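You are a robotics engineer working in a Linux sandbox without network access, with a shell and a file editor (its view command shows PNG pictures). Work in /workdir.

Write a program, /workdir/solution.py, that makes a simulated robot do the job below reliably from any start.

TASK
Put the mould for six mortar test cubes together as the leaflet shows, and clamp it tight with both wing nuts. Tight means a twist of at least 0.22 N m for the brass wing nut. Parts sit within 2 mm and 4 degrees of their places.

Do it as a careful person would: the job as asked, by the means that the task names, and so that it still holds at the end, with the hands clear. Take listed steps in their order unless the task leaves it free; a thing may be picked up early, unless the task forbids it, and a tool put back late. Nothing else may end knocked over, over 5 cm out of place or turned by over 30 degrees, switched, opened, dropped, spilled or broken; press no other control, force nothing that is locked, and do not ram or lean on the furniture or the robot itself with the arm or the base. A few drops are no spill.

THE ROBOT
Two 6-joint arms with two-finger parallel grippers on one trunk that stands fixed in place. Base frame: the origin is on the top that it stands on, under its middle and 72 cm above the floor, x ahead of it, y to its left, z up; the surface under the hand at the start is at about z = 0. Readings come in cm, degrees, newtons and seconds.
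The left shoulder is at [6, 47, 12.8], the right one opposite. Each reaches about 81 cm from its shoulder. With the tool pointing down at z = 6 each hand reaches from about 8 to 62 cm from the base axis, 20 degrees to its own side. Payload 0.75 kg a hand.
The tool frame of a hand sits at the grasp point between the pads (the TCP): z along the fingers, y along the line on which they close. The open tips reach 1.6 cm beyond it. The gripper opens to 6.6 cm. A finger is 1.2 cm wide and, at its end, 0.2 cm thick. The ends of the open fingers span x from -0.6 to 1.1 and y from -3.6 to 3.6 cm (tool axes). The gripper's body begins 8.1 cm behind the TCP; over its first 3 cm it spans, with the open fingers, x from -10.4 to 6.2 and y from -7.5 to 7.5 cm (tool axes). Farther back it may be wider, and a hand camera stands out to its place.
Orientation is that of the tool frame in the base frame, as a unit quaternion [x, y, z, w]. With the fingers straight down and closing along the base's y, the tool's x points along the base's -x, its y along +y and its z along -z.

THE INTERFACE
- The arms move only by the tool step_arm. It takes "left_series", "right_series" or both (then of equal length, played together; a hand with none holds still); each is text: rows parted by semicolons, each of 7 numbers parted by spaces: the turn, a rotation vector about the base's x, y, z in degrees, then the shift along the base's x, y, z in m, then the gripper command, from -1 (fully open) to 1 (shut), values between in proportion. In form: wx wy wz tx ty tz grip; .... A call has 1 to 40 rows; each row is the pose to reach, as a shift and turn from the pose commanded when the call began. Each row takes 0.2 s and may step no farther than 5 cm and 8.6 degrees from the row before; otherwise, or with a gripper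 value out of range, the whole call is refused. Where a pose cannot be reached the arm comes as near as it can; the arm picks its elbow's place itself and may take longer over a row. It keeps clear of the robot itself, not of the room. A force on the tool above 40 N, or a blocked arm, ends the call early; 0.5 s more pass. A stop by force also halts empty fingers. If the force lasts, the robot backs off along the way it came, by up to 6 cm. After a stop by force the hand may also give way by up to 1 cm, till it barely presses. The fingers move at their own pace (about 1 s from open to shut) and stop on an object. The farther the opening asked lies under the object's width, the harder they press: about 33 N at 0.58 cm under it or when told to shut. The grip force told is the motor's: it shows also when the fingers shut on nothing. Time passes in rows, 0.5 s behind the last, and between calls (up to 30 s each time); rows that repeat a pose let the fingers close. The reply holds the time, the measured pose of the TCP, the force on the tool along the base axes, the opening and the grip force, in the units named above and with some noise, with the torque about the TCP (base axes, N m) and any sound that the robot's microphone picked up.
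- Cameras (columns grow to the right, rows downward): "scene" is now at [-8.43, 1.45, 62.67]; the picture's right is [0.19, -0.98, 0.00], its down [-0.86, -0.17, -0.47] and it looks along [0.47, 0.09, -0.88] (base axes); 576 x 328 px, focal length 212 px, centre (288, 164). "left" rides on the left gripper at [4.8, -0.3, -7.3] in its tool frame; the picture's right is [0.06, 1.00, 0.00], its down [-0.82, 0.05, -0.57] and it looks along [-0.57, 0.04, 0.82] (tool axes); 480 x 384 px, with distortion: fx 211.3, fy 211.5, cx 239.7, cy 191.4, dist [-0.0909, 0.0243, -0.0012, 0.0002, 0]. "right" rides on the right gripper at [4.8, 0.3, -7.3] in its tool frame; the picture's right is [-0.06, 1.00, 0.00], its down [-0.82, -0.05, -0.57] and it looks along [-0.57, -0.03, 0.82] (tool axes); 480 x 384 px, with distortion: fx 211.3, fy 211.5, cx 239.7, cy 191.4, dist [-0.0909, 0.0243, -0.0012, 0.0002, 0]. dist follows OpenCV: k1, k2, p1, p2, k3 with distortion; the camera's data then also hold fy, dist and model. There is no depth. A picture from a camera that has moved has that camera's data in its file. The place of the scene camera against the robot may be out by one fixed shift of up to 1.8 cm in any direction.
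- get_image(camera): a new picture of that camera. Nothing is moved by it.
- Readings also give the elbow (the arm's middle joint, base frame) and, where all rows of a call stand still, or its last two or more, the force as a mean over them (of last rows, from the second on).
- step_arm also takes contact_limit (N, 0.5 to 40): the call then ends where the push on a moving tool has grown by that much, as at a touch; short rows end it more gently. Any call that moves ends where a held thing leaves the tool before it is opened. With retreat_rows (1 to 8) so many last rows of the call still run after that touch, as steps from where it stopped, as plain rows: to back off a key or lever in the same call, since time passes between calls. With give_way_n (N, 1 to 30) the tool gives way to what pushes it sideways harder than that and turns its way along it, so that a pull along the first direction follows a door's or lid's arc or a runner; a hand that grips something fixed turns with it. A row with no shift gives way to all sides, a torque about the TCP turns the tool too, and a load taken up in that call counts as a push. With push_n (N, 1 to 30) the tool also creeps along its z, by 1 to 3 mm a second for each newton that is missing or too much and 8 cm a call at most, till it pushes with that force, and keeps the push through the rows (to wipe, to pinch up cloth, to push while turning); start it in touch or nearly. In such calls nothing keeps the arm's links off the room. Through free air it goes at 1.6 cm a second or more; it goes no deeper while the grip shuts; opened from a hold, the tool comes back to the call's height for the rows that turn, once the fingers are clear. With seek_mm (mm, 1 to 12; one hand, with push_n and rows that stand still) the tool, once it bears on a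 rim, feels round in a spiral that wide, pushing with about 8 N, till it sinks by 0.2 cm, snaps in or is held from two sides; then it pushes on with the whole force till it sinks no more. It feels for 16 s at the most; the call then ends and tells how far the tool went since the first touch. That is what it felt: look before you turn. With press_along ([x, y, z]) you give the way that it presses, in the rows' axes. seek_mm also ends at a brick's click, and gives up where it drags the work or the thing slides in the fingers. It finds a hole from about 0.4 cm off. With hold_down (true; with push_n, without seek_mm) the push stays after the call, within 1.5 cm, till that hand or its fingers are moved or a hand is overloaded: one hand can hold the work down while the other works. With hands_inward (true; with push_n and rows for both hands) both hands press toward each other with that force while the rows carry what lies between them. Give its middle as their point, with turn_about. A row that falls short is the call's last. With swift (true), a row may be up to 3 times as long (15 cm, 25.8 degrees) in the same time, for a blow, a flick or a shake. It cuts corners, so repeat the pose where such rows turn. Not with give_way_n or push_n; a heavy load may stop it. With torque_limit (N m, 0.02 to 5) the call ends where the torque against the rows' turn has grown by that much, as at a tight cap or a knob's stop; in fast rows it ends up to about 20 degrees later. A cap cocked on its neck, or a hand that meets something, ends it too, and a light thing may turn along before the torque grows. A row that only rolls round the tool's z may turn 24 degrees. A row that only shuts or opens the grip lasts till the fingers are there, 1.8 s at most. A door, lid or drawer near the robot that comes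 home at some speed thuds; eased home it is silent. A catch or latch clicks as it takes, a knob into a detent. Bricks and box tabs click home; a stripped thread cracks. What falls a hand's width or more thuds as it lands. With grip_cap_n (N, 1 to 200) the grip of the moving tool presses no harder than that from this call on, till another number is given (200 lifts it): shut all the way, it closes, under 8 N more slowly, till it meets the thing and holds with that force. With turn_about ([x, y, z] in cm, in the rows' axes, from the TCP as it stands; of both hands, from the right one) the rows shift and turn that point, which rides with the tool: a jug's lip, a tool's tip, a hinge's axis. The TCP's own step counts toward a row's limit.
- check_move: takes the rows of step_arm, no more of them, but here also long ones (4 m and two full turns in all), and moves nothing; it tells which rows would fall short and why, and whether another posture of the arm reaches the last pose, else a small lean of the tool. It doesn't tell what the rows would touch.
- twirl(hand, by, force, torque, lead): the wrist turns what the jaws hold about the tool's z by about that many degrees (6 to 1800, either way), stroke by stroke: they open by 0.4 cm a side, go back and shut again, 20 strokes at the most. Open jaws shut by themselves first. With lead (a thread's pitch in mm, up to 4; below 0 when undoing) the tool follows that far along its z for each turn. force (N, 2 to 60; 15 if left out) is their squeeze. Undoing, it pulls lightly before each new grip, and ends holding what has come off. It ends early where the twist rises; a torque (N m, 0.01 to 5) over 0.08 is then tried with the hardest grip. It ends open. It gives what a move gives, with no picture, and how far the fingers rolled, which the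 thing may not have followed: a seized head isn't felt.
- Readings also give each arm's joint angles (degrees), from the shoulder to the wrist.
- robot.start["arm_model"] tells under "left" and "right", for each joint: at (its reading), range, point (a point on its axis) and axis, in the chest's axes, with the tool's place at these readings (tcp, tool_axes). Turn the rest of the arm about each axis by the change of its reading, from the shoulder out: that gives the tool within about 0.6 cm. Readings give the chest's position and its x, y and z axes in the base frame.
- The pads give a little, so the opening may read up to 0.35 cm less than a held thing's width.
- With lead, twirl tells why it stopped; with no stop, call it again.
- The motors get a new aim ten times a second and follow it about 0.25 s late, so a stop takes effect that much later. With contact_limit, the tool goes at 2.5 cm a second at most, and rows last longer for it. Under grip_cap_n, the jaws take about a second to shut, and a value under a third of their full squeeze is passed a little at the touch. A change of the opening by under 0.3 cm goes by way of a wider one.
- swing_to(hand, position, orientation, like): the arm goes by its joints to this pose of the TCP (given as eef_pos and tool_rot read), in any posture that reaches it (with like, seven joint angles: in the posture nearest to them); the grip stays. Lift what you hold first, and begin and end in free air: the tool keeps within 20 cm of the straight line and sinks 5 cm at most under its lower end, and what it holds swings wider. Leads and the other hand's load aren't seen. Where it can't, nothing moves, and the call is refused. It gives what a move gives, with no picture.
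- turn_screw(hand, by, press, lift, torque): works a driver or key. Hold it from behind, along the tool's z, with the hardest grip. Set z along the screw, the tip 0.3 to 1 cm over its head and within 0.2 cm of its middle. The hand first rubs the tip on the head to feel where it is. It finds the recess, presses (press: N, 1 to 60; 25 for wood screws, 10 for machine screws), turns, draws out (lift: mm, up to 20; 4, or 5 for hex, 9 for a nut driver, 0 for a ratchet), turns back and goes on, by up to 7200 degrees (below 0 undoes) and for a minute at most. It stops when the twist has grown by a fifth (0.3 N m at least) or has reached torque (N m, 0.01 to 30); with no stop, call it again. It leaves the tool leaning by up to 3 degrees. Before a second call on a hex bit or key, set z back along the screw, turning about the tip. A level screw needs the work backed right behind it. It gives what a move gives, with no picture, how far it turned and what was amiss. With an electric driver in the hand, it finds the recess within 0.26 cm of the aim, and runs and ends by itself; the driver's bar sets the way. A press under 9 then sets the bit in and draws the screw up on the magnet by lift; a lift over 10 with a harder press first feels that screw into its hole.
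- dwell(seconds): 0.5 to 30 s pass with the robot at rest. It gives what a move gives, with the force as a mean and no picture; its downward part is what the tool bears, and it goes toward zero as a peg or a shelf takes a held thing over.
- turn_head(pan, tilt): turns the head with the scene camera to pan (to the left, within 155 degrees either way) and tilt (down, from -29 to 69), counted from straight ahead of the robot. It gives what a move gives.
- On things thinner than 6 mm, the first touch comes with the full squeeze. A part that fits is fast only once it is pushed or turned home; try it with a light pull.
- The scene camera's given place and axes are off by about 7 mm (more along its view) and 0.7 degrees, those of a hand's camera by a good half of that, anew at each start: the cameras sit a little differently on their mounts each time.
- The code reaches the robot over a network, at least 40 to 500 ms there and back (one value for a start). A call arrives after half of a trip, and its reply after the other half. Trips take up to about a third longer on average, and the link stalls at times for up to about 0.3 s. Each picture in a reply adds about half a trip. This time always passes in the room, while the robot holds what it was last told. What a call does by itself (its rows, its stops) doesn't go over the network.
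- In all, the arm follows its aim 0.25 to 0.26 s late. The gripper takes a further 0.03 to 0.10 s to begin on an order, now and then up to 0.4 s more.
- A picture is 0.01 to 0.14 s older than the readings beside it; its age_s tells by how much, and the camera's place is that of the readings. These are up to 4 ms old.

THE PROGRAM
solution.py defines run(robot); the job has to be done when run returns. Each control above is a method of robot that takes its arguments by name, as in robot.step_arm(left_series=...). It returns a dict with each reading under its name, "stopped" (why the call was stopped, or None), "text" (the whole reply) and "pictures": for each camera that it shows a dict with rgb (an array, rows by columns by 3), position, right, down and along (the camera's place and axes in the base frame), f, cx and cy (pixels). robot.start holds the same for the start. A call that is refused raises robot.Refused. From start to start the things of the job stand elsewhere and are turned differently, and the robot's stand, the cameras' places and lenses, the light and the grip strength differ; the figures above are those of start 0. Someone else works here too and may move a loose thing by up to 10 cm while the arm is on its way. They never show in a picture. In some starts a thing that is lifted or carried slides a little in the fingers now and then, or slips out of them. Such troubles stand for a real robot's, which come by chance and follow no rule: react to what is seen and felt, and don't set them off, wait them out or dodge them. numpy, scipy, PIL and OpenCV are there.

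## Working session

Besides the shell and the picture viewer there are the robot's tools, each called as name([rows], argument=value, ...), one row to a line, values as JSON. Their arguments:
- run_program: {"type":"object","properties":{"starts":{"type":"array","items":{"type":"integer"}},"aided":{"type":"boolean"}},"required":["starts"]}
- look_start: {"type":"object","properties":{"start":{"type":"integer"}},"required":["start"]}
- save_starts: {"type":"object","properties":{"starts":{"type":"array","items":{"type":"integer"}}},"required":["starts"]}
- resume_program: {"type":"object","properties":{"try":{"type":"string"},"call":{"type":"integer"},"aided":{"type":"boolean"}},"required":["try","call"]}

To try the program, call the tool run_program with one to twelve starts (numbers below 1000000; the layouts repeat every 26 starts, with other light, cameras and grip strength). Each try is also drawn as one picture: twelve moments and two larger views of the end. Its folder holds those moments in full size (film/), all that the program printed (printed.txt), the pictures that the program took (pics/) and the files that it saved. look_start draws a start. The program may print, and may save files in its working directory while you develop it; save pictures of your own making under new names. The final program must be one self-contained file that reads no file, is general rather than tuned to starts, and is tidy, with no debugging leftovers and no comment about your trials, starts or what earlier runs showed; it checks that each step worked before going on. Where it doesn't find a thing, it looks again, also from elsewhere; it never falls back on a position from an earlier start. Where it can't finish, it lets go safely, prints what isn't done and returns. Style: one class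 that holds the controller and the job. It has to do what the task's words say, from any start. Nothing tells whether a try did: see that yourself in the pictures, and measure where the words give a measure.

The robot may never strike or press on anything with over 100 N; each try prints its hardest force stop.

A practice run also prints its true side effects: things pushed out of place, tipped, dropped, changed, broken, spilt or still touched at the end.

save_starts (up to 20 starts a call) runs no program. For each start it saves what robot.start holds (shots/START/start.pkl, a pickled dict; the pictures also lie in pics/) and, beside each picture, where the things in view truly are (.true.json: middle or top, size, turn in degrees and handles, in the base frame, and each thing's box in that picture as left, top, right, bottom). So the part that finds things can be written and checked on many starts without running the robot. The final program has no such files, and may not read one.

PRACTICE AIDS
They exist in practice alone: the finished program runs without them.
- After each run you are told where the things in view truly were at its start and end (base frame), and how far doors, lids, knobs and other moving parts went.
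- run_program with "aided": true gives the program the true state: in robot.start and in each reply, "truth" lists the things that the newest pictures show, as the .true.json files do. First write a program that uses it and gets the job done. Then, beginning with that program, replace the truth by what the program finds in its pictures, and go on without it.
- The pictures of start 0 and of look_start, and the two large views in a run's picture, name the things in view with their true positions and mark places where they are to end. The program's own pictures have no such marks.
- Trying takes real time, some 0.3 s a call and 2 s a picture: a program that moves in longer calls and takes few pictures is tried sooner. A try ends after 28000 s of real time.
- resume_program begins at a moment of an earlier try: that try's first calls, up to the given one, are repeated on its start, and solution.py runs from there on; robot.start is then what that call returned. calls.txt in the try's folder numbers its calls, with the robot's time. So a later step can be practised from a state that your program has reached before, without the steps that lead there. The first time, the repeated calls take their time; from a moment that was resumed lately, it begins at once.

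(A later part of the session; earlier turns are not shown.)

```bash
cd /workdir && cat src/p3_motion.py
```

```text
    # ------------------------------------------------------------------------ moving

    def swing(self, arm, joints):
        """Go by the joints to these angles; the commanded pose is then known exactly."""
        pose = forward(arm, joints + SAG)[0]
        with suppress(self.robot.Refused):
            self.read(self.robot.swing_to(hand=arm.name, position=pose[:3, 3].tolist(),
                                          orientation=Rotation.from_matrix(pose[:3, :3]).as_quat().tolist(),
                                          like=np.insert(joints / DEG, 2, 0).tolist()))
            arm.aim, arm.sag = joints + SAG, SAG

    def take_aim(self, arm):
        """After a stop, or at the start: command the pose that the arm already has."""
        arm.aim, arm.sag = arm.joints, SAG
        self.swing(arm, arm.joints)

    @staticmethod
    def series(arm, aims, grip):
        """The robot's rows that lead the commanded pose through sets of joint angles."""
        origin = forward(arm, arm.aim)[0]
        steps = [gap(forward(arm, aim)[0], origin) for aim in aims]
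        rows = [np.r_[step[3:] / DEG, step[:3] / 100, grip] for step in steps]
        return {arm.name + '_series': ';'.join(' '.join(f'{value:.6f}' for value in row) for row in rows)}

    def send(self, arm, aims, **limits):
        """Play one row for each set of joint angles; tells why the call was stopped, if it was."""
        self.read(self.robot.step_arm(**self.series(arm, aims, arm.grip), **limits))
        arm.aim, stopped = aims[-1], self.reply['stopped']
        if stopped:
            self.take_aim(arm)
        if arm.load and (arm.opening < arm.hold.grip.width / 2 or 'left the tool' in (stopped or '')):
            self.lose(arm.load)
        return stopped

    def play(self, arm, path, pressing=False, **limits):
        """Send the joints along a path, aiming ahead by each one's sag and by the dead band it has to take up."""
        for first in range(0, len(path), 26):
            aims, last = [arm.aim], arm.joints
            slack = old_slack = np.clip(arm.aim - arm.sag - last, -arm.band, arm.band)
            for joints in path[first:first + 26]:
                slack, last = np.clip(slack + 20 * (joints - last), -arm.band, arm.band), joints
                step = gap(forward(arm, joints + arm.sag + slack)[0], forward(arm, aims[-1])[0])
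                parts = int(max(np.linalg.norm(step[:3]) / 4.6, np.linalg.norm(step[3:]) / (8.2 * DEG))) + 1
                aims += list(np.linspace(aims[-1], joints + arm.sag + slack, parts + 1)[1:])
            stopped = self.send(arm, aims[1:] + aims[-1:], **limits)
            if stopped:
                return stopped
            lag, taken_up = arm.aim - arm.sag - arm.joints, np.abs(slack) > 0.99 * arm.band
            surprise = (lag - np.where(taken_up, slack, np.clip(lag, -arm.band, arm.band))) * (not pressing)
            if np.abs(surprise).max() > 3 * DEG:
                self.take_aim(arm)
                return 'it fell short'
            if len(path) < 6:
                turned = taken_up & (slack * old_slack < 0)
                arm.band = np.clip(arm.band + 0.12 * turned * surprise * np.sign(slack), DEAD_BAND / 2, DEAD_BAND * 2)
            arm.sag = arm.sag + 0.6 * surprise
        return None

    def joints_for(self, arm, pose, joints):
        offsets = self.state[arm.offsets]
        return backward(arm, pose @ inverse(nudge(self.state[arm.wobble])), joints + offsets) - offsets

    def arc(self, arm, joints, goal):
        """Joint angles that lead evenly to a pose, lifted where they would take the tool too low."""
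        last = self.joints_for(arm, goal, usual_joints(arm, goal))
        path, top = [], max(goal[2, 3], forward(arm, joints)[0][2, 3])
        for part in eased(np.abs(last - joints).max() / (4 * DEG))[:-1]:
            between = joints + part * (last - joints)
            pose = forward(arm, between)[0]
            lift = np.clip(self.raised(arm, pose)[2, 3] - pose[2, 3], 0, max(0, top - pose[2, 3]))
            path.append(backward(arm, level(z=lift) @ pose, between))
        return path + [last]

    def path(self, arm, goals, pace):
        """Joint angles that take the tool through true poses: along straight lines, where the joints allow it."""
        start, path = self.pose(arm), [arm.joints]
        for goal in goals:
            part = [path[-1]]
            for pose in line(arm, start, goal, pace):
                part.append(self.joints_for(arm, pose, part[-1]))
            awkward = pace > 2 and not all(usual_posture(arm, joints) for joints in part[1:])
            path += self.arc(arm, path[-1], goal) if awkward and within_limits(arm, goal) else part[1:]
            start = goal
        return path[1:]

    def move(self, arm, *goals, pace=3.2, **options):
        return self.play(arm, self.path(arm, goals, pace), **options)

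    def miss(self, arm, goal):
        """How far, sideways and in height, the fingertips or the foot of the load are off their goal."""
        points = np.array([(0.3, 3, 1.6), (0.3, -3, 1.6), (0.3, 0, -3)])
        if arm.load:
            foot = box(arm.load.shape.low, arm.load.shape.high * (1, 1, 0.5))
            points = apply(inverse(self.pose(arm)) @ self.pose(arm.load), foot)
        errors = apply(goal, points) - apply(self.pose(arm), points)
        return np.hypot(*errors[:, :2].T).max(), np.abs(errors[:, 2]).max()

    def settle(self, arm, goal, sideways, height):
        """Correct the tool until its readings put it at the goal."""
        for _ in range(5):
            if np.all(np.less(self.miss(arm, goal), (sideways, height))):
                return
            self.move(arm, goal, pace=1.5)

    @staticmethod
    def rolled(arm):
        """The last joint's angle, counted clockwise as seen from behind the tool."""
        return arm.joints[5] * np.sign(arm.axes[5] @ arm.home_tool[:3, 2])

    def roll(self, arm, angle, pace, **limits):
        """Turn the last joint alone, clockwise as seen from behind; the shoulder is eased first, lest it creep."""
        easy = np.where(np.arange(6) == 1, arm.joints + arm.sag, arm.aim)
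        if np.abs(easy - arm.aim).max() > 0.25 * DEG:
            self.send(arm, [easy] * 2)
        step = angle * np.sign(arm.axes[5] @ arm.home_tool[:3, 2]) * np.eye(6)[5]
        aims = list(np.linspace(arm.aim, arm.aim + step, int(abs(angle) / pace) + 2)[1:])
        return self.send(arm, aims + aims[-1:] * 2, **limits)

    def set_fingers(self, arm, opening):
        if grip_command(opening) != arm.grip:
            arm.grip = grip_command(opening)
            self.send(arm, [arm.aim] * 2)

    @staticmethod
    def excess(arm, pose):
        """By how much the wrist would have to stretch beyond its reach."""
        return np.linalg.norm(wrist_from_shoulder(arm, pose)) - WRIST_REACH

    def within_reach(self, arm, pose):
        """The pose, drawn towards the shoulder or away from it as far as it has to be."""
        outward = (pose[:3, 3] - arm.shoulder) * (1, 1, 0)
        pose = level(*unit(outward) * max(0, NEAREST - np.linalg.norm(outward))) @ pose
        for _ in range(3):
            inward = -unit(wrist_from_shoulder(arm, pose) * (1, 1, 0))
            pose = level(*inward * max(0, self.excess(arm, pose) + 0.5)) @ pose
        return pose

    def can_reach(self, arm, pose):
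        return self.excess(arm, pose) < 0 and abs(hand_angles(arm, pose)[0] - bearing(arm, pose)) < 160 * DEG

    def clear_of_base(self, arm, pose, opening, margin):
        """Whether the robot lets the hand come this near to the arm's own base, and nearer by a margin."""
        if np.hypot(*(cloud_of(hand_bodies(pose, opening)) - arm.shoulder)[:, :2].T).min() > 13.5:
            return True
        pose = level(*unit((arm.shoulder - pose[:3, 3]) * (1, 1, 0)) * margin) @ pose
        path = self.path(arm, [frame(pose[:3, :3], (27, 28 * arm.side, 20)), level(z=8) @ pose, pose], 5)
        aims = [joints + arm.sag for joints in path[::-max(3, len(path) // 40 + 1)][::-1]]
        with suppress(self.robot.Refused):
            return 'fall short' not in self.robot.check_move(**self.series(arm, aims, grip_command(opening)))['text']
        return False

    def raised(self, arm, *poses):
        """The first pose, lifted till the hand and its load pass over everything in all of them."""
        corners = [apply(pose, body.corners) for body, pose in hand_bodies(SAME, WIDE_OPEN)]
        if arm.load:
            corners.append(apply(inverse(self.pose(arm)) @ self.pose(arm.load), arm.load.shape.corners))
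        lowest = min(apply(pose, np.vstack(corners))[:, 2].min() for pose in poses)
        tallest = max([apply(pose, body.corners)[:, 2].max() for body, pose in self.standing()] + [STUD_TOP])
        return level(z=max(0, tallest + 1.8 - lowest)) @ poses[0]

    def standing(self, but=None):
        """The shapes and poses of the things that no hand holds."""
        return [(thing.shape, self.pose(thing)) for thing in self.things
                if thing is not but and not thing.lost and not hasattr(thing.parent, 'joints')]

    def way(self, arm, goal):
        """Poses that lead to a goal over the top of everything; large turns are made in the open."""
        start = self.pose(arm)
        stops = [self.within_reach(arm, self.raised(arm, pose)) for pose in (start, goal)]
        (yaw, tilt), (last_yaw, last_tilt) = hand_angles(arm, start), hand_angles(arm, goal)
        if np.hypot(last_yaw - yaw, np.linalg.norm(last_tilt - tilt)) > 60 * DEG:
            ends = [frame(stop[:3, :3], (25, 20 * arm.side, max(stop[2, 3] for stop in stops))) for stop in stops]
            place = self.raised(arm, *line(arm, *ends, 3))[:3, 3]
            turning = [self.within_reach(arm, frame(end[:3, :3], place)) for end in ends]
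            stops[1:1] = [stop for stop in turning if within_limits(arm, stop)]
        path = [start]
        for stop in stops + [goal]:
            if np.abs(gap(stop, path[-1]) * np.repeat([1, 20], 3)).max() > 0.3:
                path.append(stop)
        return path[1:]

    def travel(self, arm, goal):
        """Go to a pose, with the other arm out of the way; after a stop, draw back and try once more."""
        other = self.other(arm)
        for _ in range(2):
            path = self.way(arm, goal)
            if any((stop[1, 3] - self.pose(other)[1, 3]) * arm.side < 16 for stop in path[1:] + [goal]):
                self.park(other)
            stopped = self.move(arm, *path)
            if not stopped:
                if np.delete(np.abs(arm.sag - SAG), 1).max() > 0.9 * DEG:
                    self.swing(arm, self.joints_for(arm, goal, arm.joints))
                return
            self.move(arm, self.within_reach(arm, level(0, 2 * arm.side, 5) @ self.pose(arm)), pace=1.5)
            if not usual_posture(arm, arm.joints):
                self.swing(arm, usual_joints(arm, hand_at((27, 28 * arm.side, 26), -55 * DEG * arm.side)))
        raise RuntimeError(f'the {arm.name} arm was stopped on its way: {stopped}')

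    def other(self, arm):
        return self.right if arm is self.left else self.left

    def park(self, arm):
        self.travel(arm, hand_at((23, 28 * arm.side, 22), -55 * DEG * arm.side))
```

```bash
cd /workdir && sed -n 1,520p src/p4_job.py
```

```text
    # ------------------------------------------------------------------------ finding things

    def overviews(self):
        """Pictures from the head, with both hands lifted out of its way; each further one from elsewhere."""
        pan, tilt = self.robot.start['head pan, tilt']
        for swing, x, y in ((0, 25, 22), (-25, 14, 30), (20, 36, 32)):
            for arm in self.arms.values():
                self.travel(arm, hand_at((x, y * arm.side, 34), -20 * DEG * arm.side))
            self.read(self.robot.turn_head(pan=pan + swing, tilt=tilt))
            yield self.snap()

    def survey(self):
        """Find every part on the table."""
        for picture in self.overviews():
            for kind, count in STOCK.items():
                poses = [pose for score, pose in self.search([picture], kind) if score > 0.5]
                for pose in poses[:count - len(self.all_of(kind))]:
                    pose = level(*pose[:3, 3], wrap(2 * heading(pose)) / 2)
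                    thing = self.new_thing(kind, None, pose, ON_TABLE * (2, 2, 1, 1, 1, 5 if kind == 'nut' else 1))
                    for x, y in RACK_PLACES if kind == 'rack' else ():
                        self.new_thing('partition', thing, level(x, y, RACK_FLOOR), IN_RACK)
            if self.things:
                self.fit(picture)
            missing = [kind for kind, count in STOCK.items() if len(self.all_of(kind)) < count]
            if not missing:
                self.plate, self.rack = self.all_of('plate') + self.all_of('rack')
                return
        raise RuntimeError('not found: ' + ', '.join(missing))

    def find_plate(self):
        """Look for the mould's base anew."""
        last = self.pose(self.plate)
        for picture in self.overviews():
            self.plate.lost = True
            poses = [level(*pose[:3, 3], heading(last) + wrap(2 * (heading(pose) - heading(last))) / 2)
                     for _, pose in self.search([picture], 'plate', near=last[:3, 3])[:3]]
            self.choose([picture], self.plate, None, poses + [last], ON_TABLE)
            if self.met(self.plate):
                self.doubt(self.plate.span, ON_TABLE / 4)
                return
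        raise RuntimeError('the base cannot be found')

    def calibrate(self, arm):
        """Learn the arm's joint offsets and its camera's mount from several views of the plate."""
        views, good = ((-3, 9, 17, -40, 5), (-4, 5, 14, 10, 0), (0, 4, 13, -90, 5), (2, 14, 13, -100, 28)), 0
        for number, (x, y, z, yaw, lean) in enumerate(3 * views):
            if number in (2, 6) and good < number / 2:
                self.find_plate()
            place = self.pose(self.plate)[:3, 3] + (x, y * arm.side, z)
            self.travel(arm, self.within_reach(arm, hand_at(place, yaw * arm.side * DEG, lean * DEG)))
            self.look(arm, self.plate, with_fingers=good < 3)
            good += self.met(self.plate)
            if good == len(views):
                return
        raise RuntimeError(f'the {arm.name} camera does not see the base')

    def nearest_arm(self, point):
        return min(self.arms.values(), key=lambda arm: np.linalg.norm(point - arm.shoulder))

    def look_round(self, thing, centre):
        """Three pictures of a place, from different sides; a falling partition may have tilted those in the rack."""
        arm, pictures = self.nearest_arm(centre), []
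        ahead = np.arctan2(*(centre - arm.shoulder)[1::-1]) + self.random.uniform(-12, 12) * DEG
        lasting = self.things[-1].span.stop
        self.state, self.covariance = self.state[:lasting], self.covariance[:lasting, :lasting]
        for other in self.all_of(thing.kind):
            self.doubt(other.span, KNOCKED * (other.parent is self.rack))
        for swing, lean in ((50, 15), (0, -15), (-50, 15)):
            pose = hand_at(centre, ahead + swing * DEG, lean * DEG) @ level(2.4, 0, -12.4)
            self.travel(arm, self.within_reach(arm, self.raised(arm, pose)))
            self.set_fingers(arm, WIDE_OPEN)
            pictures.append(self.keep(self.look(arm), thing))
        return pictures

    @staticmethod
    def look_alikes(thing, pose, foot):
        """Poses with the same outline; of two that cannot be told apart, the one that stood on the given foot."""
        how, middle = HANDLING[thing.kind], thing.shape.middle
        axis, count = how.rolls
        for rolled in [pose @ about(middle, axis * 2 * np.pi * k / count) for k in range(count)]:
            twins = [rolled, rolled @ about(middle, np.pi * X)][:1 + how.flips]
            yield min(twins, key=lambda twin: np.linalg.norm(twin[:2, 3] - foot[:2]) - 10 * twin[2, 2])

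    def floor_under(self, point):
        """The height of the table, the base or the rack, whichever is under a point."""
        return max((top for thing, top in ((self.plate, PLATE_TOP), (self.rack, RACK_TOP))
                    if (np.abs(apply(inverse(self.pose(thing)), point)) < thing.shape.half)[:2].all()), default=0)

    def lay_flat(self, pictures, thing):
        """Believe that a thing lies flat on what is under it, if it seems to do so very nearly."""
        pose, corners = self.pose(thing), thing.shape.corners
        centre, up = apply(pose, thing.shape.middle), max(np.r_[pose[:3, :3].T, -pose[:3, :3].T], key=Z.dot)
        flat = about(centre, np.cross(up, Z)) @ pose
        flat = level(z=self.floor_under(centre) - apply(flat, corners)[:, 2].min()) @ flat
        if np.abs(apply(flat, corners) - apply(pose, corners)).max() < min(0.45, thing.shape.half.max() / 6):
            needed = self.seen.support[thing.number] - 0.1
            self.choose(pictures, thing, None, [flat], ON_TABLE / 3, level(*centre), needed)

    def make_out(self, pictures, thing, centre, last, likely):
        """Believe in the pose, likely or not, in which pictures of a place show a lost part best; tells how well."""
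        poses, middle, half = list(likely), thing.shape.middle, thing.shape.half
        for tumbled, count in ((True, 4), (False, 2)):
            found = self.search(pictures, thing.kind, centre, tumbled)[:count]
            self.note('found', [np.r_[score, apply(pose, thing.shape.middle)] for score, pose in found])
            poses += [pose for score, rough in found if score > 0.6 * found[0][0]
                      for pose in self.look_alikes(thing, rough, last[:3, 3])]
        spread = np.r_[0.3, 0.3, 0.3, 0.25 / np.sqrt(half @ half - half ** 2)]
        for _ in range(3):
            self.choose(pictures, thing, None, poses, spread)
            self.note('chosen', self.met(thing), self.seen.support[thing.number], self.pose(thing)[:3].ravel())
            if not 0.35 < self.seen.support[thing.number] < 0.76:
                break
            steps = self.random.normal(size=(16, 6)) * spread * np.linspace(0, 3, 16)[:, None]
            poses = [self.pose(thing) @ level(*middle) @ nudge(step) @ level(*-middle) for step in steps]
        return self.seen.support[thing.number] * self.met(thing)

    def find(self, thing, likely):
        """Look for a part that has been moved or has fallen; it may lie in any way. Tells the arm that saw it."""
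        kind, last, middle = thing.kind, self.pose(thing), thing.shape.middle
        visited, under = [], apply(last, middle) * (1, 1, 0) + 2 * Z
        for needed, picture in zip((0.66, 0.66, 0), self.overviews()):
            self.fit(picture)
            leads = [(score, apply(pose, middle)) for score, pose in self.search([picture], kind, tumbled=True)[:6]]
            leads = sorted(leads + [(0.55, under)], key=lambda lead: np.linalg.norm(lead[1] - under) / 50 - lead[0])
            self.note('leads', [np.r_[score, centre] for score, centre in leads])
            visited = visited if needed else []
            fresh = (centre for _, centre in leads if all(np.linalg.norm(centre - place) > 5 for place in visited))
            for centre in islice(fresh, 3):
                visited.append(centre)
                pictures = self.look_round(thing, centre)
                if self.make_out(pictures, thing, centre, last, likely) > needed:
                    self.lay_flat(pictures, thing)
                    self.note('flat?', self.seen.support[thing.number], self.pose(thing)[:3].ravel())
                    return self.nearest_arm(centre)
                thing.lost = True
        raise RuntimeError(f'the {kind} cannot be found')

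    def find_lost(self, seats):
        """Find the parts that went astray, and those near them that they may have knocked out of place."""
        for thing in [thing for thing in self.things if thing.lost]:
            self.find_plate()
            rested = [] if thing.rested is None else [thing.rested]
            self.look(self.find(thing, rested + [self.pose(self.plate) @ seat for seat in seats]))
            for other in [other for other in self.things if other.waits and other is not thing
                          and self.seen.shown[other.number] > 40 and self.seen.support[other.number] < 0.5]:
                other.lost = True
                self.find(other, [self.pose(other)])

    def expect(self, pictures, thing, poses, spread):
        """See that a thing clearly has the first of some poses on the plate, or else which of them it has."""
        for choice, needed in ((poses[:1], 0.63), (poses, 0)):
            self.choose(pictures, thing, self.plate, choice, spread)
            if self.met(thing) and self.seen.support[thing.number] > needed:
                return
        self.lose(thing)

    def faces_away(self, wall, picture):
        """Turns the belief about an outer wall round, and says so, if its grooves show on the other side."""
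        merits, rests = [], (wall.rest @ level(yaw=np.pi), wall.rest)
        for wall.rest in rests:
            marks = self.marks(picture)
            y = apply(inverse(self.pose(wall)), marks.point)[:, 1]
            near = (marks.owner == wall.number) & (np.abs(y[:, None] - GROOVES).min(1) < 0.36)
            trust = nearest_edges(*edge_peaks(picture, marks, 3), np.zeros(len(y)), 0.6)[1]
            merits.append((trust[near] - 0.6).sum())
        self.note('grooves', merits)
        if merits[0] > merits[1] + 3:
            wall.rest = rests[0]
        return wall.rest is rests[0]

    # ------------------------------------------------------------------------ planning

    def grips_off_the_ground(self, thing, pose, grips):
        """The grips, with fingertips that are near what the thing rests on set just over it."""
        floor = max(self.floor_under(apply(pose, thing.shape.middle)), apply(pose, thing.shape.corners)[:, 2].min())
        for grip in grips:
            tool = pose @ grip.pose
            if thing.kind == 'nut' and abs(tool[2, 1]) < 0.4:
                tool = about(apply(tool, grip.pad), np.cross(tool[:3, 1], unit(tool[:3, 1] * (1, 1, 0)))) @ tool
            fingers = hand_bodies(tool, grip.opening)[:2]
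            lift = floor + 0.06 - min(apply(place, body.corners)[:, 2].min() for body, place in fingers)
            tool = level(z=lift * (-0.4 * (grip.cost > 0) < lift < 0.55)) @ tool
            yield new_grip(inverse(pose) @ tool, grip.width, grip.pad, grip.cost)

    def holds(self, thing, poses, grips, margin, seating=False):
        """The ways in which an arm can reach a thing at one of the poses, each with a cost for how awkward it is."""
        how, holds = HANDLING[thing.kind], []
        rise, steepest = (how.enter + 1.5, how.steepest) if seating else (2.5, STEEPEST)
        for grip, pose in product(grips, poses):
            tool = level(z=rise) @ pose @ grip.pose
            for arm in self.arms.values() if tilt_of(tool) < steepest else ():
                if self.can_reach(arm, tool):
                    backwards = abs(wrap(heading(tool @ DOWN) + arm.side * 60 * DEG)) > 110 * DEG
                    cost = (grip.cost + tilt_of(tool) + 2 * max(0, tilt_of(tool) - 35)
                            + 5 * max(-3, self.excess(arm, tool)) + (50 + 30 * seating) * backwards)
                    holds.append(Record(thing=thing, arm=arm, grip=grip, pose=pose, seating=seating, margin=margin,
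                                        cost=cost, free=None))
        return holds

    def is_free(self, hold):
        """Whether the open hand has room in a hold, and the joints allow it."""
        if hold.free is None:
            pose = level(z=(HANDLING[hold.thing.kind].enter - 1.2) * hold.seating) @ hold.pose
            tool = pose @ hold.grip.pose
            hand = hand_bodies(tool, hold.grip.opening)
            others = self.standing(but=hold.thing) + [(hold.thing.shape, pose), (TRUNK, SAME)]
            hold.free = (cloud_of(hand)[:, 2].min() > 0.02 and cloud_of(hand[2:])[:, 2].min() > 0.8
                         and room(hand, others) > hold.margin and within_limits(hold.arm, tool)
                         and self.clear_of_base(hold.arm, tool, hold.grip.opening, 0.4 + 2 * hold.margin))
        return hold.free

    def free_routes(self, routes):
        """Those lists of holds in which each is free, the easiest first."""
        routes = sorted(routes, key=lambda route: sum(hold.cost for hold in route))
        return (route for route in routes if all(self.is_free(hold) for hold in route))

    def by_one_hand(self, starts, ends):
        routes = [[start, end] for start in starts for end in ends if start.grip is end.grip and start.arm is end.arm]
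        return next(self.free_routes(routes), None)

    def vacant(self, thing, up, border, poses):
        """Those resting poses of a thing, all with its direction up on top, that leave a border of bare table."""
        picture, body, arms = self.look(None), thing.shape, self.arms.values()
        camera = inverse(self.locate_camera(picture)[0])
        bare = (np.abs(chroma(picture.image) - picture.table).max(-1) < 0.12) | (picture.image.max(-1) < 90)
        bare = cv2.fillConvexPoly(bare.astype(np.float32),
                                  outline_of(picture.lens, apply(camera @ self.pose(thing), body.corners)), 1)
        sides = [np.linspace(-size, size, 11) if abs(rise) < 0.7 else [0] for size, rise in zip(body.half + border, up)]
        area = body.middle + list(product(*sides))
        others = [(other, inverse(pose)) for other, pose in self.standing(but=thing)]
        for pose in poses:
            points = apply(pose, area) * (1, 1, 0) + 0.5 * Z
            if (sample(bare, project(picture.lens, apply(camera, points))[None]).mean() > 0.9
                    and np.hypot(*points[:, :2].T).min() > 4.5 + border
                    and min(np.hypot(*(points - arm.shoulder)[:, :2].T).min() for arm in arms) > 11.5 + border
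                    and not any((np.abs(apply(local, points) - other.middle) < other.half + 0.5).all(1).any()
                                for other, local in others)):
                yield pose

    def free_spots(self, thing, rotation):
        """Poses on bare table in which a thing rests turned so, the more central ones first."""
< truncated lines 242-265 >
... def meeting(self, giving, taking, margin):
        """A pose of the thing in the air at which both holds can be had at once, with the hands in a V."""
        first, second = giving.grip, taking.grip
        for openings in ((first.width, second.opening), (first.opening, second.width)):
            if room(hand_bodies(first.pose, openings[0]), hand_bodies(second.pose, openings[1])) < margin:
                return None
        up = -unit(first.pose[:3, 2] + second.pose[:3, 2])
        left = unit(second.pose[:3, 2] - first.pose[:3, 2]) * giving.arm.side
        centred = frame(np.array([np.cross(left, up), left, up])) @ level(*-giving.thing.shape.middle)
        for pitch, yaw in product((-15, 0, -30), (0, 20, -20)):
            pose = level(27, 0, 24, yaw * DEG) @ spin(pitch * DEG * Y) @ centred
            tools = [(hold.arm, pose @ hold.grip.pose @ level(z=z)) for hold in (giving, taking) for z in (0, -16)]
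            if all(self.can_reach(*each) and within_limits(*each) for each in tools):
                return pose
        return None

    def by_two_hands(self, starts, ends):
        """A route on which one hand passes the thing to the other."""
        easiest = {}
        for end, in self.free_routes([end] for end in ends):
            easiest.setdefault((end.arm.name, id(end.grip)), end)
        routes = [[start, end] for start in starts for end in easiest.values()
                  if start.arm is not end.arm and -0.45 < start.grip.pose[:3, 2] @ end.grip.pose[:3, 2] < 0.35]
        return next((route for route in islice(self.free_routes(routes), 4000)
                     if self.meeting(*route, 0.4) is not None), None)

    def aside(self, thing, starts):
        """A route to a free spot, where the thing lies on the side that is nearest to its present underside."""
        rotations = CUBE_TURNS[np.abs(CUBE_TURNS[:, 2]) @ thing.shape.half < 3]
        rotation = rotations[np.argmax(rotations[:, 2] @ self.pose(thing)[2, :3])]
        starts = [start for start in starts if self.is_free(start)]
        for spot in islice(self.free_spots(thing, rotation), 1000) if starts else ():
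            route = self.by_one_hand(starts, self.holds(thing, [spot], [start.grip for start in starts], 0.2))
            if route and np.linalg.norm((spot - self.pose(thing))[:2, 3]) > 10:
                route[1].spot = spot
                return route
        return None

    def route(self, thing, seats):
        """Two holds: how to take a thing, and how to have it at a seat or else at a better place on the table."""
        how, pose = HANDLING[thing.kind], self.pose(thing)
        goals = [self.pose(self.plate) @ seat for seat in seats]
        seat_holds, every = self.holds(thing, goals, how.usual, 0.2, seating=True), how.usual + how.other
        for grips, margin in ((how.usual, 0.2), (every, 0.2), (every, -0.05)):
            moved = list(self.grips_off_the_ground(thing, pose, grips))
            starts, ends = self.holds(thing, [pose], moved, margin), self.holds(thing, goals, moved, 0.2, seating=True)
            starts = [start for start in starts if start.grip.width > 0.9 or margin < 0]
            route = self.by_one_hand(starts, ends) or self.by_table(thing, starts, seat_holds)
            if route or grips is every and (route := self.by_two_hands(starts, ends)):
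                return route
        return self.aside(thing, starts)

    # ------------------------------------------------------------------------ handling things

    def grasp(self, hold, back):
        """Close in on a thing under the hand camera's eye, last from the offset back, and shut the fingers on it."""
        arm, thing, grip = hold.arm, hold.thing, hold.grip

        def goal(part):
            return level(*part * back) @ self.pose(thing) @ grip.pose

        self.set_fingers(arm, grip.opening)
        self.move(arm, goal(1), pace=1.5)
        self.look(arm, thing)
        if not self.met(thing):
            return False
        self.settle(arm, goal(1), 0.2, 0.4)
        self.move(arm, goal(0.05), pace=0.8)
        self.look(arm)
        self.settle(arm, goal(0), 0.1, 0.12)
        if max(self.miss(arm, goal(0))) > 0.5:
            return False
        held = inverse(self.pose(arm)) @ self.pose(thing)
        self.set_fingers(arm, 0)
        self.note('grip', thing.kind, arm.opening, gap(held, inverse(grip.pose)) / np.repeat([1, DEG], 3))
        if thing.kind == 'partition' and abs(arm.opening + 0.1 - (10.5 - grip.width)) < 0.25:
            self.set_fingers(arm, WIDE_OPEN)
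            thing.rest = thing.rest @ about(thing.shape.middle, np.pi / 2 * Y)
            self.doubt(thing.span, IN_HAND * 2)
            raise InterruptedError('the partition has its other side across the fingers')
        if abs(arm.opening - grip.width + 0.15) > 0.4:
            self.set_fingers(arm, grip.opening)
            return False
        squared = about(grip.pad, np.cross((held @ grip.pose)[:3, 1], Y)) @ held
        self.put(thing, arm, level(y=-(squared @ grip.pose)[1, 3]) @ squared, IN_HAND, pivot=level(*grip.pad))
        arm.load, arm.hold = thing, hold
        self.look(arm)
        return True

    def take(self, hold, lift=2.2):
        """Pick a thing up and lift it a little."""
        arm, thing, tool = hold.arm, hold.thing, hold.pose @ hold.grip.pose
        up = unit(Z - tool[:3, 1] * tool[2, 1])
        tips = cloud_of(hand_bodies(tool, hold.grip.opening)[:2])[:, 2].min()
        clear = apply(hold.pose, thing.shape.corners)[:, 2].max() + 0.8 - tips
        self.travel(arm, self.within_reach(arm, level(*(clear + 3) * up) @ tool))
        self.set_fingers(arm, WIDE_OPEN)
        if thing.parent is None:
            self.doubt(thing.span, np.array([0.3, 0.3, 0, 0, 0, 0.3 / thing.shape.half.max()]), thing.pivot[:3, :3].T)
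        picture = self.look(arm, thing)
        if not self.met(thing):
            self.lose(thing)
        if thing.kind == 'outer wall' and self.faces_away(thing, picture):
            raise InterruptedError('the wall faces the other way')
        thing.rested = self.pose(thing)
        if not self.grasp(hold, clear * up):
            self.lose(thing)
        self.move(arm, level(z=lift) @ self.pose(arm), pace=0.8)
        self.doubt(arm.wobble, WOBBLE)
        self.check_load(arm)

    def check_load(self, arm):
        """Look how the load sits in the fingers, in which it may have slid or swung; tells whether it was seen."""
        thing, pad = arm.load, arm.hold.grip.pad
        held, down = inverse(self.pose(arm)) @ self.pose(thing), self.pose(arm)[2, :3] * (-1, 0, -1)
        self.doubt(thing.span, IN_HAND)
        picture = self.look(arm, thing)
        support = self.seen.support[thing.number]
        if support < 0.76:
            poses = [level(*slide * down) @ held for slide in (0, 0.4, 0.8, 1.2, 1.6, -0.6)]
            poses += [about(pad, swing * DEG * Y) @ held for swing in range(-75, 76, 15) if not self.met(thing)]
            self.choose([picture], thing, arm, poses, SLID, level(*pad), np.clip(0.75, support + 0.07, support + 0.2))
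            self.note('slid?', support, self.seen.support[thing.number], gap(inverse(self.pose(arm)) @ self.pose(thing), held) / np.repeat([1, DEG], 3))
        return self.met(thing)

    def check_grip(self, arm):
        """Put the load aside if it does not show in the fingers, or has swung round in them."""
        if not self.check_load(arm) or angle_between(self.as_held(arm).grip.pose, arm.hold.grip.pose) > 15 * DEG:
            self.put_aside(arm)

    def tool_for(self, arm, pose):
        """Where the tool must be for its load to have this pose."""
        return pose @ inverse(self.pose(arm.load)) @ self.pose(arm)

    def let_go(self, arm, parent, pose, spread):
        thing, arm.load = arm.load, None
        self.set_fingers(arm, arm.hold.grip.opening)
        self.put(thing, parent, pose, spread)
        self.doubt(arm.wobble, WOBBLE)
        self.move(arm, self.within_reach(arm, level(z=3.5) @ self.pose(arm)), pace=1.0)

    def set_down(self, hold):
        """Put the load on the table; where it has swung round in the fingers, the table turns it back."""
        arm, planned = hold.arm, hold.pose @ hold.grip.pose

        def goal():
            """The tool's pose at the end, and how far the load would then hang under the table."""
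            tool = self.tool_for(arm, hold.pose)
            if angle_between(tool, planned) > 10 * DEG:
                tool = frame(planned[:3, :3], apply(tool, hold.grip.pad)) @ level(*-hold.grip.pad)
            corners = apply(tool @ inverse(self.pose(arm)) @ self.pose(arm.load), arm.load.shape.corners)
            return tool, max(0, -corners[:, 2].min())

        tool, hanging = goal()
        self.travel(arm, self.within_reach(arm, level(z=3 + hanging) @ tool))
        self.check_load(arm)
        tool, hanging = goal()
        self.settle(arm, level(z=0.8 + hanging) @ tool, 0.3, 0.2)
        self.move(arm, level(z=-0.15) @ tool, pace=0.3, pressing=True)
        self.let_go(arm, None, level(*(self.pose(arm) - tool)[:2, 3]) @ hold.spot, ON_TABLE / 4)
        self.look(arm)

    def as_held(self, arm):
        """The arm's hold on its load as it is now."""
        grip = arm.hold.grip
        grip = new_grip(inverse(self.pose(arm.load)) @ self.pose(arm), grip.width, grip.pad)
        return Record(thing=arm.load, arm=arm, grip=grip, cost=0, free=True)

    def put_aside(self, arm):
        """Set the load down at a free spot, or else where it was taken, and break off the present attempt."""
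        thing, planned = arm.load, Record(arm=arm, grip=arm.hold.grip, cost=100, free=True)
        route = self.aside(thing, [self.as_held(arm), planned])
        self.set_down(route[1] if route else Record(arm=arm, grip=planned.grip, pose=thing.rested, spot=thing.rested))
        raise InterruptedError(f'the {thing.kind} was put down again')

    def hand_over(self, giver, taking):
        """Hold the load up for the other hand, and let that take it."""
        thing, taker = giver.load, taking.arm
        meeting = self.meeting(self.as_held(giver), taking, 0.1)
        if meeting is None:
            self.put_aside(giver)
        self.park(taker)
        self.set_fingers(taker, WIDE_OPEN)
        self.travel(giver, self.tool_for(giver, meeting))
        self.check_load(giver)
        tool = self.pose(thing) @ taking.grip.pose
        self.move(taker, frame(tool[:3, :3], self.pose(taker)[:3, 3] + 12 * Z), tool @ level(z=-16), tool @ level(z=-7))
        self.doubt(taker.wobble, 3 * WOBBLE)
        self.look(taker, thing)
        taken = self.met(thing) and self.grasp(taking, -3.5 * tool[:3, 2])
        leaving = giver if taken else taker
        leaving.load = None
        self.set_fingers(leaving, giver.hold.grip.opening if taken else taking.grip.opening)
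        self.move(leaving, self.pose(leaving) @ level(z=-4), pace=0.8)
        self.move(leaving, self.pose(leaving) @ level(z=-12))
        self.park(leaving)
        if not taken:
            self.put_aside(giver)
        self.check_load(taker)

    def slide_free(self, thing):
        """Where that helps, draw a long part along the table, held towards one end, and break off the attempt."""
        how, body, pose = HANDLING[thing.kind], thing.shape, self.pose(thing)
        grips = [new_grip(level(*side * reach * (body.half > 5)) @ grip.pose, grip.width, cost=5 * reach)
                 for reach in np.arange(3, body.half.max() - 0.9, 1.75) for side in (1, -1) for grip in how.other[::5]]
        starts = self.holds(thing, [pose], self.grips_off_the_ground(thing, pose, grips), 0.1)
        starts = [start for start, in islice(self.free_routes([start] for start in starts), 12)]
        spots = [level(*far * turn(way * DEG * Z) @ X) @ pose for far, way in product((3, 6, 9), range(0, 360, 20))]
        others = self.standing(but=thing)
        least = min(0.3, room([(body, pose)], others) - 0.05)
        for spot in self.vacant(thing, pose[2, :3], 0.7, spots) if starts else ():
            way = np.linspace(pose, spot, 6)[1:]
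            onward = self.holds(thing, [spot], self.grips_off_the_ground(thing, spot, how.other[::5]), 0.6)
            if any(map(self.is_free, onward)) and all(room([(body, place)], others) > least for place in way):
                for start in starts:
                    holds = [hold for hold in self.holds(thing, way, [start.grip], 0.1) if hold.arm is start.arm]
                    if len(holds) == len(way) and all(map(self.is_free, holds)):
                        self.note('plan', thing.kind, '~', tilt_of(pose @ start.grip.pose), 0, 0, '~', start.grip.cost / 5, 0, 0, 0, spot[:3, 3])
                        self.take(start, lift=0.1)
                        shift = level(*(spot - pose)[:3, 3])
                        self.move(start.arm, shift @ self.pose(start.arm), pace=0.5, pressing=True)
                        self.let_go(start.arm, None, shift @ thing.rested, ON_TABLE / 2)
                        self.look(start.arm, thing)
                        raise InterruptedError(f'the {thing.kind} was slid free')

    def make_room(self, thing):
        """For a thing that no hand can take: slide it, use or clear away the nearest part, or look at it anew."""
        self.slide_free(thing)
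        cloud = cKDTree(cloud_of([(thing.shape, self.pose(thing))]))
        near = [(cloud.query(cloud_of([(other.shape, self.pose(other))]))[0].min(), other)
                for other in self.things if other.waits and other is not thing]
        distance, other = min(near, key=lambda each: each[0], default=(np.inf, None))
        self.note('make room', distance, other and other.kind)
        if distance < 5:
            self.slide_free(other)
            if other.kind == thing.kind:
                other.rank = thing.rank - 1
                raise InterruptedError(f'another {thing.kind} is in the way')
            how, pose = HANDLING[other.kind], self.pose(other)
            grips = self.grips_off_the_ground(other, pose, how.usual + how.other)
            if route := self.aside(other, self.holds(other, [pose], grips, 0.1)):
                self.take(route[0])
                self.set_down(route[1])
                raise InterruptedError(f'the {other.kind} was in the way')
        self.lose(thing)

    def fetch(self, thing, seats):
        """Get a thing into a hand that can bring it to one of the seats; tells the hold that it will have there."""
        for _ in range(4):
            start, end = self.route(thing, seats) or self.make_room(thing)
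            self.note('plan', thing.kind, start.arm.name, tilt_of(start.pose @ start.grip.pose), start.grip.width, start.grip.cost,
                      end.arm.name, tilt_of(end.pose @ end.grip.pose), end.grip.width, end.grip.cost, end.seating, end.pose[:3, 3])
            self.take(start)
            if end.arm is not start.arm:
                self.hand_over(start.arm, end)
            if end.seating:
```

```bash
cd /workdir && sed -n 238,266p src/p4_job.py; echo ......; sed -n 520,830p src/p4_job.py
```

```text
                yield pose

    def free_spots(self, thing, rotation):
        """Poses on bare table in which a thing rests turned so, the more central ones first."""
        rest = frame(rotation, np.abs(rotation) @ thing.shape.half * Z - rotation @ thing.shape.middle)
        places = sorted(product(range(12, 46, 2), range(-44, 45, 2)), key=lambda at: abs(at[1]) + 0.3 * abs(at[0] - 18))
        spots = (level(x, y, 0, yaw * DEG) @ rest for (x, y), yaw in product(places, range(0, 360, 45)))
        return self.vacant(thing, rotation[2], 2.5, spots)

    def by_table(self, thing, starts, seat_holds):
        """A route to a spot where the thing stands upright and can be taken on to a seat with a usual grip."""
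        how, routes = HANDLING[thing.kind], []
        rests = [spin(tilt * DEG * X) for tilt in how.tilts]
        rests = [level(z=-apply(rest, thing.shape.corners)[:, 2].min()) @ rest for rest in rests]
        starts = [start for start in starts
                  if min(tilt_of(rest @ start.grip.pose) for rest in rests) < STEEPEST and self.is_free(start)]
        for spot in islice(self.free_spots(thing, np.eye(3)), 300) if starts and thing.kind != 'partition' else ():
            onward = self.by_one_hand(self.holds(thing, [spot], how.usual, 0.2), seat_holds)
            for rest in rests if onward else ():
                ends = self.holds(thing, [spot @ rest], [start.grip for start in starts], 0.2)
                if route := self.by_one_hand(starts, ends):
                    route[1].spot, route[1].cost = spot, route[1].cost + 200 * (1 - rest[2, 2])
                    routes.append(route + onward)
            if len(routes) >= 24:
                break
        return next((route[:2] for route in self.free_routes(routes)), None)

    def meeting(self, giving, taking, margin):
        """A pose of the thing in the air at which both holds can be had at once, with the hands in a V."""
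......
            if end.seating:
                return end
            self.set_down(end)
        raise RuntimeError(f'the {thing.kind} cannot be taken so that it reaches its place')

    # ------------------------------------------------------------------------ seating things

    def over(self, arm, seat, height):
        """Where the tool must be for its load to be at a height over a seat on the plate."""
        return self.tool_for(arm, self.pose(self.plate) @ level(z=height) @ seat)

    def offset(self, thing, seat):
        """Shift and turn of a thing from its seat, in the seat's axes."""
        return gap(inverse(self.pose(self.plate) @ seat) @ self.pose(thing), SAME)

    def is_down(self, thing, seat):
        return self.offset(thing, seat)[2] < 0.1 + HANDLING[thing.kind].enter / 30

    def height_over(self, thing, seat):
        """How far the highest corner of a thing's foot is above its seat."""
        foot = box(thing.shape.low, thing.shape.high * (1, 1, 0))
        return apply(inverse(self.pose(self.plate) @ seat) @ self.pose(thing), foot)[:, 2].max()

    def watch(self, hold, seat):
        """Post the free arm at its own end of the mould, with its camera on a seat."""
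        arm = self.other(hold.arm)
        yaw = -arm.side * 78 * DEG
        place = np.array([seat[0, 3], seat[1, 3] + 6 * arm.side * ('wall' in hold.thing.kind), 13])
        working = [part for rise in (0, 5) for part in hand_bodies(level(z=rise) @ seat @ hold.grip.pose, WIDE_OPEN)]
        for distance in (20, 26, 32):
            pose = hand_at(place - distance * turn(yaw * Z) @ X, yaw, 25 * DEG)
            if room(hand_bodies(pose, WIDE_OPEN), working) > 1.4:
                break
        self.travel(arm, self.pose(self.plate) @ pose)
        self.set_fingers(arm, WIDE_OPEN)
        self.look(arm)

    def bring(self, hold, seat):
        """Carry the load over its seat and have the other hand's camera look on."""
        arm = hold.arm
        for _ in range(3):
            self.travel(arm, self.within_reach(arm, self.over(arm, seat, HANDLING[arm.load.kind].over)))
            self.check_grip(arm)
            self.watch(hold, seat)
            if self.met(self.plate):
                return
            self.find_plate()
        raise RuntimeError('the base is not where it seems to be')

    def approach(self, arm, seat, height):
        """Bring the load down to a height over its seat in short steps, so that no joint turns round at the end."""
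        self.move(arm, self.over(arm, seat, height + 1.3), pace=1.5)
        self.check_grip(arm)
        self.look(self.other(arm))
        for rest in (0.7, 0.35, 0.1, 0, 0):
            self.move(arm, self.over(arm, seat, height + rest), pace=0.3)
            if rest < 0.2 and self.miss(arm, self.over(arm, seat, height))[0] < 0.1:
                break
        self.note('offset', self.offset(arm.load, seat) / np.repeat([1, DEG], 3))

    def lower(self, arm, seat, height):
        """Press the load down towards a height over its seat, and look where it has got to."""
        self.move(arm, self.over(arm, seat, height), pace=0.25, pressing=True)
        self.doubt(self.plate.span, ON_TABLE / 60)
        self.check_load(arm)
        self.note('lowered', height, self.offset(arm.load, seat) / np.repeat([1, DEG], 3))

    def places_round(self, arm, seat):
        """The seat, then places round it; a blocked hand slides away from its shoulder, so all lie a little short."""
        inward = unit((apply(inverse(self.pose(self.plate)), arm.shoulder) - seat[:3, 3]) * (1, 1, 0))
        for along, across in zip((0.6, 0.6, 1.6, 0.6, 0.6, -0.5, 1.8, 1.8, 0, 2.5), (0, 0, 0, 1, -1, 0, 1, -1, 0, 0)):
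            yield level(*(along * inward + across * np.cross(Z, inward)) / 10) @ seat

    def enter(self, arm, seat):
        """Get the load started in its seat."""
        thing, how = arm.load, HANDLING[arm.load.kind]
        for place in 2 * list(self.places_round(arm, seat)):
            self.approach(arm, place, how.enter + 0.3)
            self.lower(arm, place, how.enter - 0.9)
            if self.height_over(thing, seat) < how.enter - 0.3:
                return
            self.note('BLOCKED')
        self.put_aside(arm)

    def push_home(self, arm, seat):
        """Take the load as deep into its seat as the fingers may go, and let go of it."""
        how, others = HANDLING[arm.load.kind], self.standing()
        free = (height for height in np.arange(how.release, how.enter - 1.0, 0.1)
                if room(hand_bodies(self.over(arm, seat, height), arm.hold.grip.opening), others) > 0.2)
        self.lower(arm, seat, next(free, how.enter - 1.0))
        self.let_go(arm, self.plate, seat, SEATED)

    def see_home(self, hold, seat):
        """Look whether a thing is down in its seat; where it sticks, push it on with the fingertips.

        A partition that sticks is wedged beside a groove and is not pushed: the next attempt draws it out.
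        """
        arm, thing, how = hold.arm, hold.thing, HANDLING[hold.thing.kind]
        for _ in range(4):
            poses = [level(z=height) @ seat for height in np.arange(0, how.enter, 0.35)]
            self.expect([self.snap(self.other(arm)), self.snap(arm)], thing, poses, SEATED * (1, 1, 5, 1, 1, 1))
            self.note('seated?', thing.kind, self.offset(thing, seat) / np.repeat([1, DEG], 3))
            if self.is_down(thing, seat):
                return
            if thing.kind == 'partition':
                raise InterruptedError('the partition sticks')
            down = self.pose(self.plate) @ level(z=thing.shape.high[2] - how.height + 0.5) @ seat @ hold.grip.pose
            self.settle(arm, level(z=how.enter) @ down, 0.2, 0.5)
            self.set_fingers(arm, how.tamp)
            self.move(arm, level(z=-0.5) @ down, pace=0.4, pressing=True)
            self.move(arm, level(z=3) @ down, pace=1.0)
            self.set_fingers(arm, hold.grip.opening)
        raise RuntimeError(f'the {thing.kind} does not go down into its seat')

    # ------------------------------------------------------------------------ the wing nuts

    def unhand_nut(self, hold, seat, held, height):
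        """Open the fingers round a nut that is at about this height on its stud, and look how it stands."""
        arm = hold.arm
        yaw = heading(inverse(self.pose(self.plate)) @ self.pose(arm) @ held)
        arm.load = None
        self.set_fingers(arm, HANDLING['nut'].usual[0].opening)
        picture = self.snap(arm)
        self.expect([picture], hold.thing, [level(*seat[:2, 3], NUT_FOOT + height, yaw + slip * DEG)
                                            for slip in range(0, 180, 15)], ON_STUD)
        self.note('nut', self.offset(hold.thing, seat) / np.repeat([1, DEG], 3))
        return picture

    def askew(self, yoke, seat, picture):
        """Whether the picture that was fitted last shows a yoke turned on its stud."""
        if self.seen.support[yoke.number] < 0.72:
            self.choose([picture], yoke, self.plate, [seat @ level(yaw=yaw * DEG) for yaw in (0, 3, -3, 6, -6, 9, -9)],
                        SEATED * (1, 1, 1, 1, 1, 4))
        self.note('yoke', self.seen.support[yoke.number], wrap(2 * self.offset(yoke, seat)[5]) / 2 / DEG)
        return abs(wrap(2 * heading(inverse(self.pose(self.plate)) @ self.pose(yoke))) / 2) > 2.2 * DEG

    def square_up(self, yoke, seat):
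        """Shut the fingers across a yoke where it ought to lie, which turns it back, and break off the attempt."""
        places = [self.pose(self.plate) @ seat @ level(x, 0, 0.55) for x in (5, -5)]
        holds = self.holds(yoke, places, HANDLING['yoke'].usual, 0)
        for hold, in islice(self.free_routes([hold] for hold in holds), 1):
            arm, tool = hold.arm, inverse(self.pose(self.plate)) @ hold.pose @ hold.grip.pose
            self.travel(arm, self.pose(self.plate) @ level(z=3) @ tool)
            self.set_fingers(arm, 5)
            self.look(arm)
            for opening in (0, 5):
                self.settle(arm, self.pose(self.plate) @ tool, 0.08, 0.15)
                self.set_fingers(arm, opening)
            self.put(yoke, self.plate, seat, SEATED)
        raise InterruptedError('the yoke lay askew')

    def grip_nut(self, arm, nut, grip):
        """Turn the open hand back to the start of a stroke and shut it on the nut; tells the nut's pose in it."""
        start = self.rolled(arm) + heading(self.pose(arm) @ DOWN) - heading(self.pose(nut) @ grip @ DOWN)
        self.roll(arm, STROKE_END - np.pi + wrap(2 * (start - STROKE_END)) / 2 - self.rolled(arm), 20 * DEG)
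        self.look(arm)
        goals = [self.pose(nut) @ half @ grip for half in both_ways(0, 0, 0)]
        self.settle(arm, max(goals, key=lambda goal: goal[:3, 0] @ self.pose(arm)[:3, 0]), 0.15, 0.3)
        held = inverse(self.pose(arm)) @ self.pose(nut)
        self.set_fingers(arm, 0)
        return held

    def tighten(self, hold, seat):
        """Hold the hub, so that the fingers' edges bear on the wings, and turn till the twist is enough."""
        arm, twists = hold.arm, [0.0, 0.0]
        held = self.grip_nut(arm, hold.thing, level(yaw=np.pi / 2) @ HANDLING['nut'].usual[0].pose @ level(x=-PAD[0]))
        while len(twists) < 28 and min(twists[-2:]) < TIGHT_NM:
            if self.roll(arm, (4 if twists[-1] < TIGHT_NM else 0.5) * DEG, 4 * DEG):
                break
            twists.append(-np.dot(self.reply[arm.name + '_wrist_torque'], self.pose(arm)[:3, 2]))
        self.note('twists', twists, arm.opening)
        self.take_aim(arm)
        self.unhand_nut(hold, seat, level(yaw=-38 * DEG) @ held, 0)
        return min(twists[-2:]) >= TIGHT_NM

    def screw_down(self, hold, seat):
        """Run a nut down its stud by the tips of its wings, half a turn at a time, and tighten it on a square yoke."""
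        arm, nut, yoke_seat = hold.arm, hold.thing, level(*seat[:2, 3], YOKE_FOOT)
        yoke = min(self.all_of('yoke'), key=lambda yoke: np.linalg.norm(self.offset(yoke, yoke_seat)[:3]))
        self.unhand_nut(hold, seat, inverse(self.pose(arm)) @ self.pose(nut), self.offset(nut, seat)[2])
        for _ in range(24):
            held, height = self.grip_nut(arm, nut, HANDLING['nut'].usual[0].pose), self.offset(nut, seat)[2]
            stopped = self.roll(arm, STROKE_END - self.rolled(arm), 8 * DEG, torque_limit=0.15)
            picture = self.unhand_nut(hold, seat, held, height - 0.05)
            slipped = abs(np.sin(heading(inverse(self.pose(arm) @ held) @ self.pose(nut)))) > 0.35
            snug = (stopped or slipped) and self.offset(nut, seat)[2] < 0.17
            self.note('stroke', bool(stopped), bool(slipped))
            if self.askew(yoke, yoke_seat, picture):
                if snug:
                    self.set_fingers(arm, 0)
                    self.roll(arm, -60 * DEG, 8 * DEG)
                    self.unhand_nut(hold, seat, held, height)
                self.square_up(yoke, yoke_seat)
            if snug and self.tighten(hold, seat):
                self.move(arm, self.within_reach(arm, level(z=4) @ self.pose(arm)), pace=1.0)
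                return
        raise RuntimeError('the wing nut does not get tight')

    # ------------------------------------------------------------------------ the steps

    def return_to(self, thing, seats):
        """If a thing is already started in one of the seats, put an open hand over it and tell its hold there."""
        how = HANDLING[thing.kind]
        for seat in seats:
            offset = self.offset(thing, seat)
            turned = np.linalg.norm(offset[3:5] if thing.kind == 'nut' else offset[3:])
            slack = 2 if thing.kind == 'nut' and offset[2] < 0.6 else 1
            started = self.is_down(thing, seat) if thing.kind == 'partition' else offset[2] < how.enter
            if started and np.hypot(*offset[:2]) < 0.4 * slack and turned < 6 * DEG * slack:
                holds = self.holds(thing, [self.pose(self.plate) @ seat], how.usual, -0.05, seating=True)
                for hold, in self.free_routes([hold] for hold in holds):
                    self.travel(hold.arm, level(z=how.enter + 1.5) @ hold.pose @ hold.grip.pose)
                    self.set_fingers(hold.arm, hold.grip.opening)
                    self.watch(hold, seat)
                    return hold
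        return None

    def mount(self, thing, seats):
        """Put a thing into one of the seats, and tell which."""
        hold = self.return_to(thing, seats) or self.fetch(thing, seats)
        seat = min(seats, key=lambda each: np.abs(self.pose(self.plate) @ each - hold.pose).sum())
        if hold.arm.load:
            self.bring(hold, seat)
            self.enter(hold.arm, seat)
        if thing.kind == 'nut':
            self.screw_down(hold, seat)
        else:
            if hold.arm.load:
                self.push_home(hold.arm, seat)
            self.see_home(hold, seat)
        thing.waits = False
        return seat

    def fill(self, kind, seats):
        """Put a part of a kind into each seat; an attempt begins anew where a part goes astray."""
        for _ in range(len(seats) + 14):
            with suppress(InterruptedError):
                self.find_lost(seats)
                thing = min((thing for thing in self.all_of(kind) if thing.waits), key=lambda thing: thing.rank)
                used = self.mount(thing, seats)
                seats = [seat for seat in seats if np.abs(seat - used)[:3, 3].max() > 1]
            if not seats:
                return
        raise RuntimeError(f'no {kind} gets into its place, after many attempts')

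    def prepare(self):
        for arm in self.arms.values():
            self.take_aim(arm)
        self.survey()
        self.calibrate(self.right)
        self.park(self.right)
        self.calibrate(self.left)
        self.checkpoint('ready')

    def fit_walls(self):
        self.fill('middle wall', both_ways(0, 0, PLATE_TOP))
        self.fill('outer wall', [level(-WALL_X, 0, PLATE_TOP), level(WALL_X, 0, PLATE_TOP, np.pi)])
        self.checkpoint('walls')

    def fit_partitions(self):
        """The rack's near row fills the mould's far row, and the other way round, so that each is within reach."""
        for thing in self.all_of('partition'):
            thing.rank = self.pose(thing)[:2, 3] @ (4, 1)
        for x in (WALL_X / 2, -WALL_X / 2):
            self.fill('partition', [seat for y in GROOVES for seat in both_ways(x, y, PLATE_TOP)])
        self.checkpoint('partitions')

    def fit_yokes(self):
        self.fill('yoke', both_ways(0, -STUD_Y, YOKE_FOOT) + both_ways(0, STUD_Y, YOKE_FOOT))
        self.checkpoint('yokes')

    def fit_nuts(self):
        self.fill('nut', both_ways(0, -STUD_Y, NUT_FOOT) + both_ways(0, STUD_Y, NUT_FOOT))

    def withdraw(self):
        """Put down whatever is still held, open the hands and take them clear of the mould."""
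        for arm in self.arms.values():
            with suppress(Exception):
                if arm.load:
                    self.put_aside(arm)
            with suppress(Exception):
                if not arm.load:
                    self.set_fingers(arm, WIDE_OPEN)
                    self.park(arm)

    def run(self):
        steps = [('finding the parts', self.prepare), ('the walls', self.fit_walls),
                 ('the partitions', self.fit_partitions), ('the yokes', self.fit_yokes),
                 ('the wing nuts', self.fit_nuts)]
        try:
            while steps:
                steps[0][1]()
                steps.pop(0)
            print('The mould is put together and both wing nuts are tight.')
        except Exception as trouble:
            self.note('EXC', __import__('traceback').format_exc())
            print(f'Stopped, as {trouble}. Not done: {", ".join(name for name, _ in steps)}.')
        self.withdraw()


def run(robot):
    MouldJob(robot).run()
```

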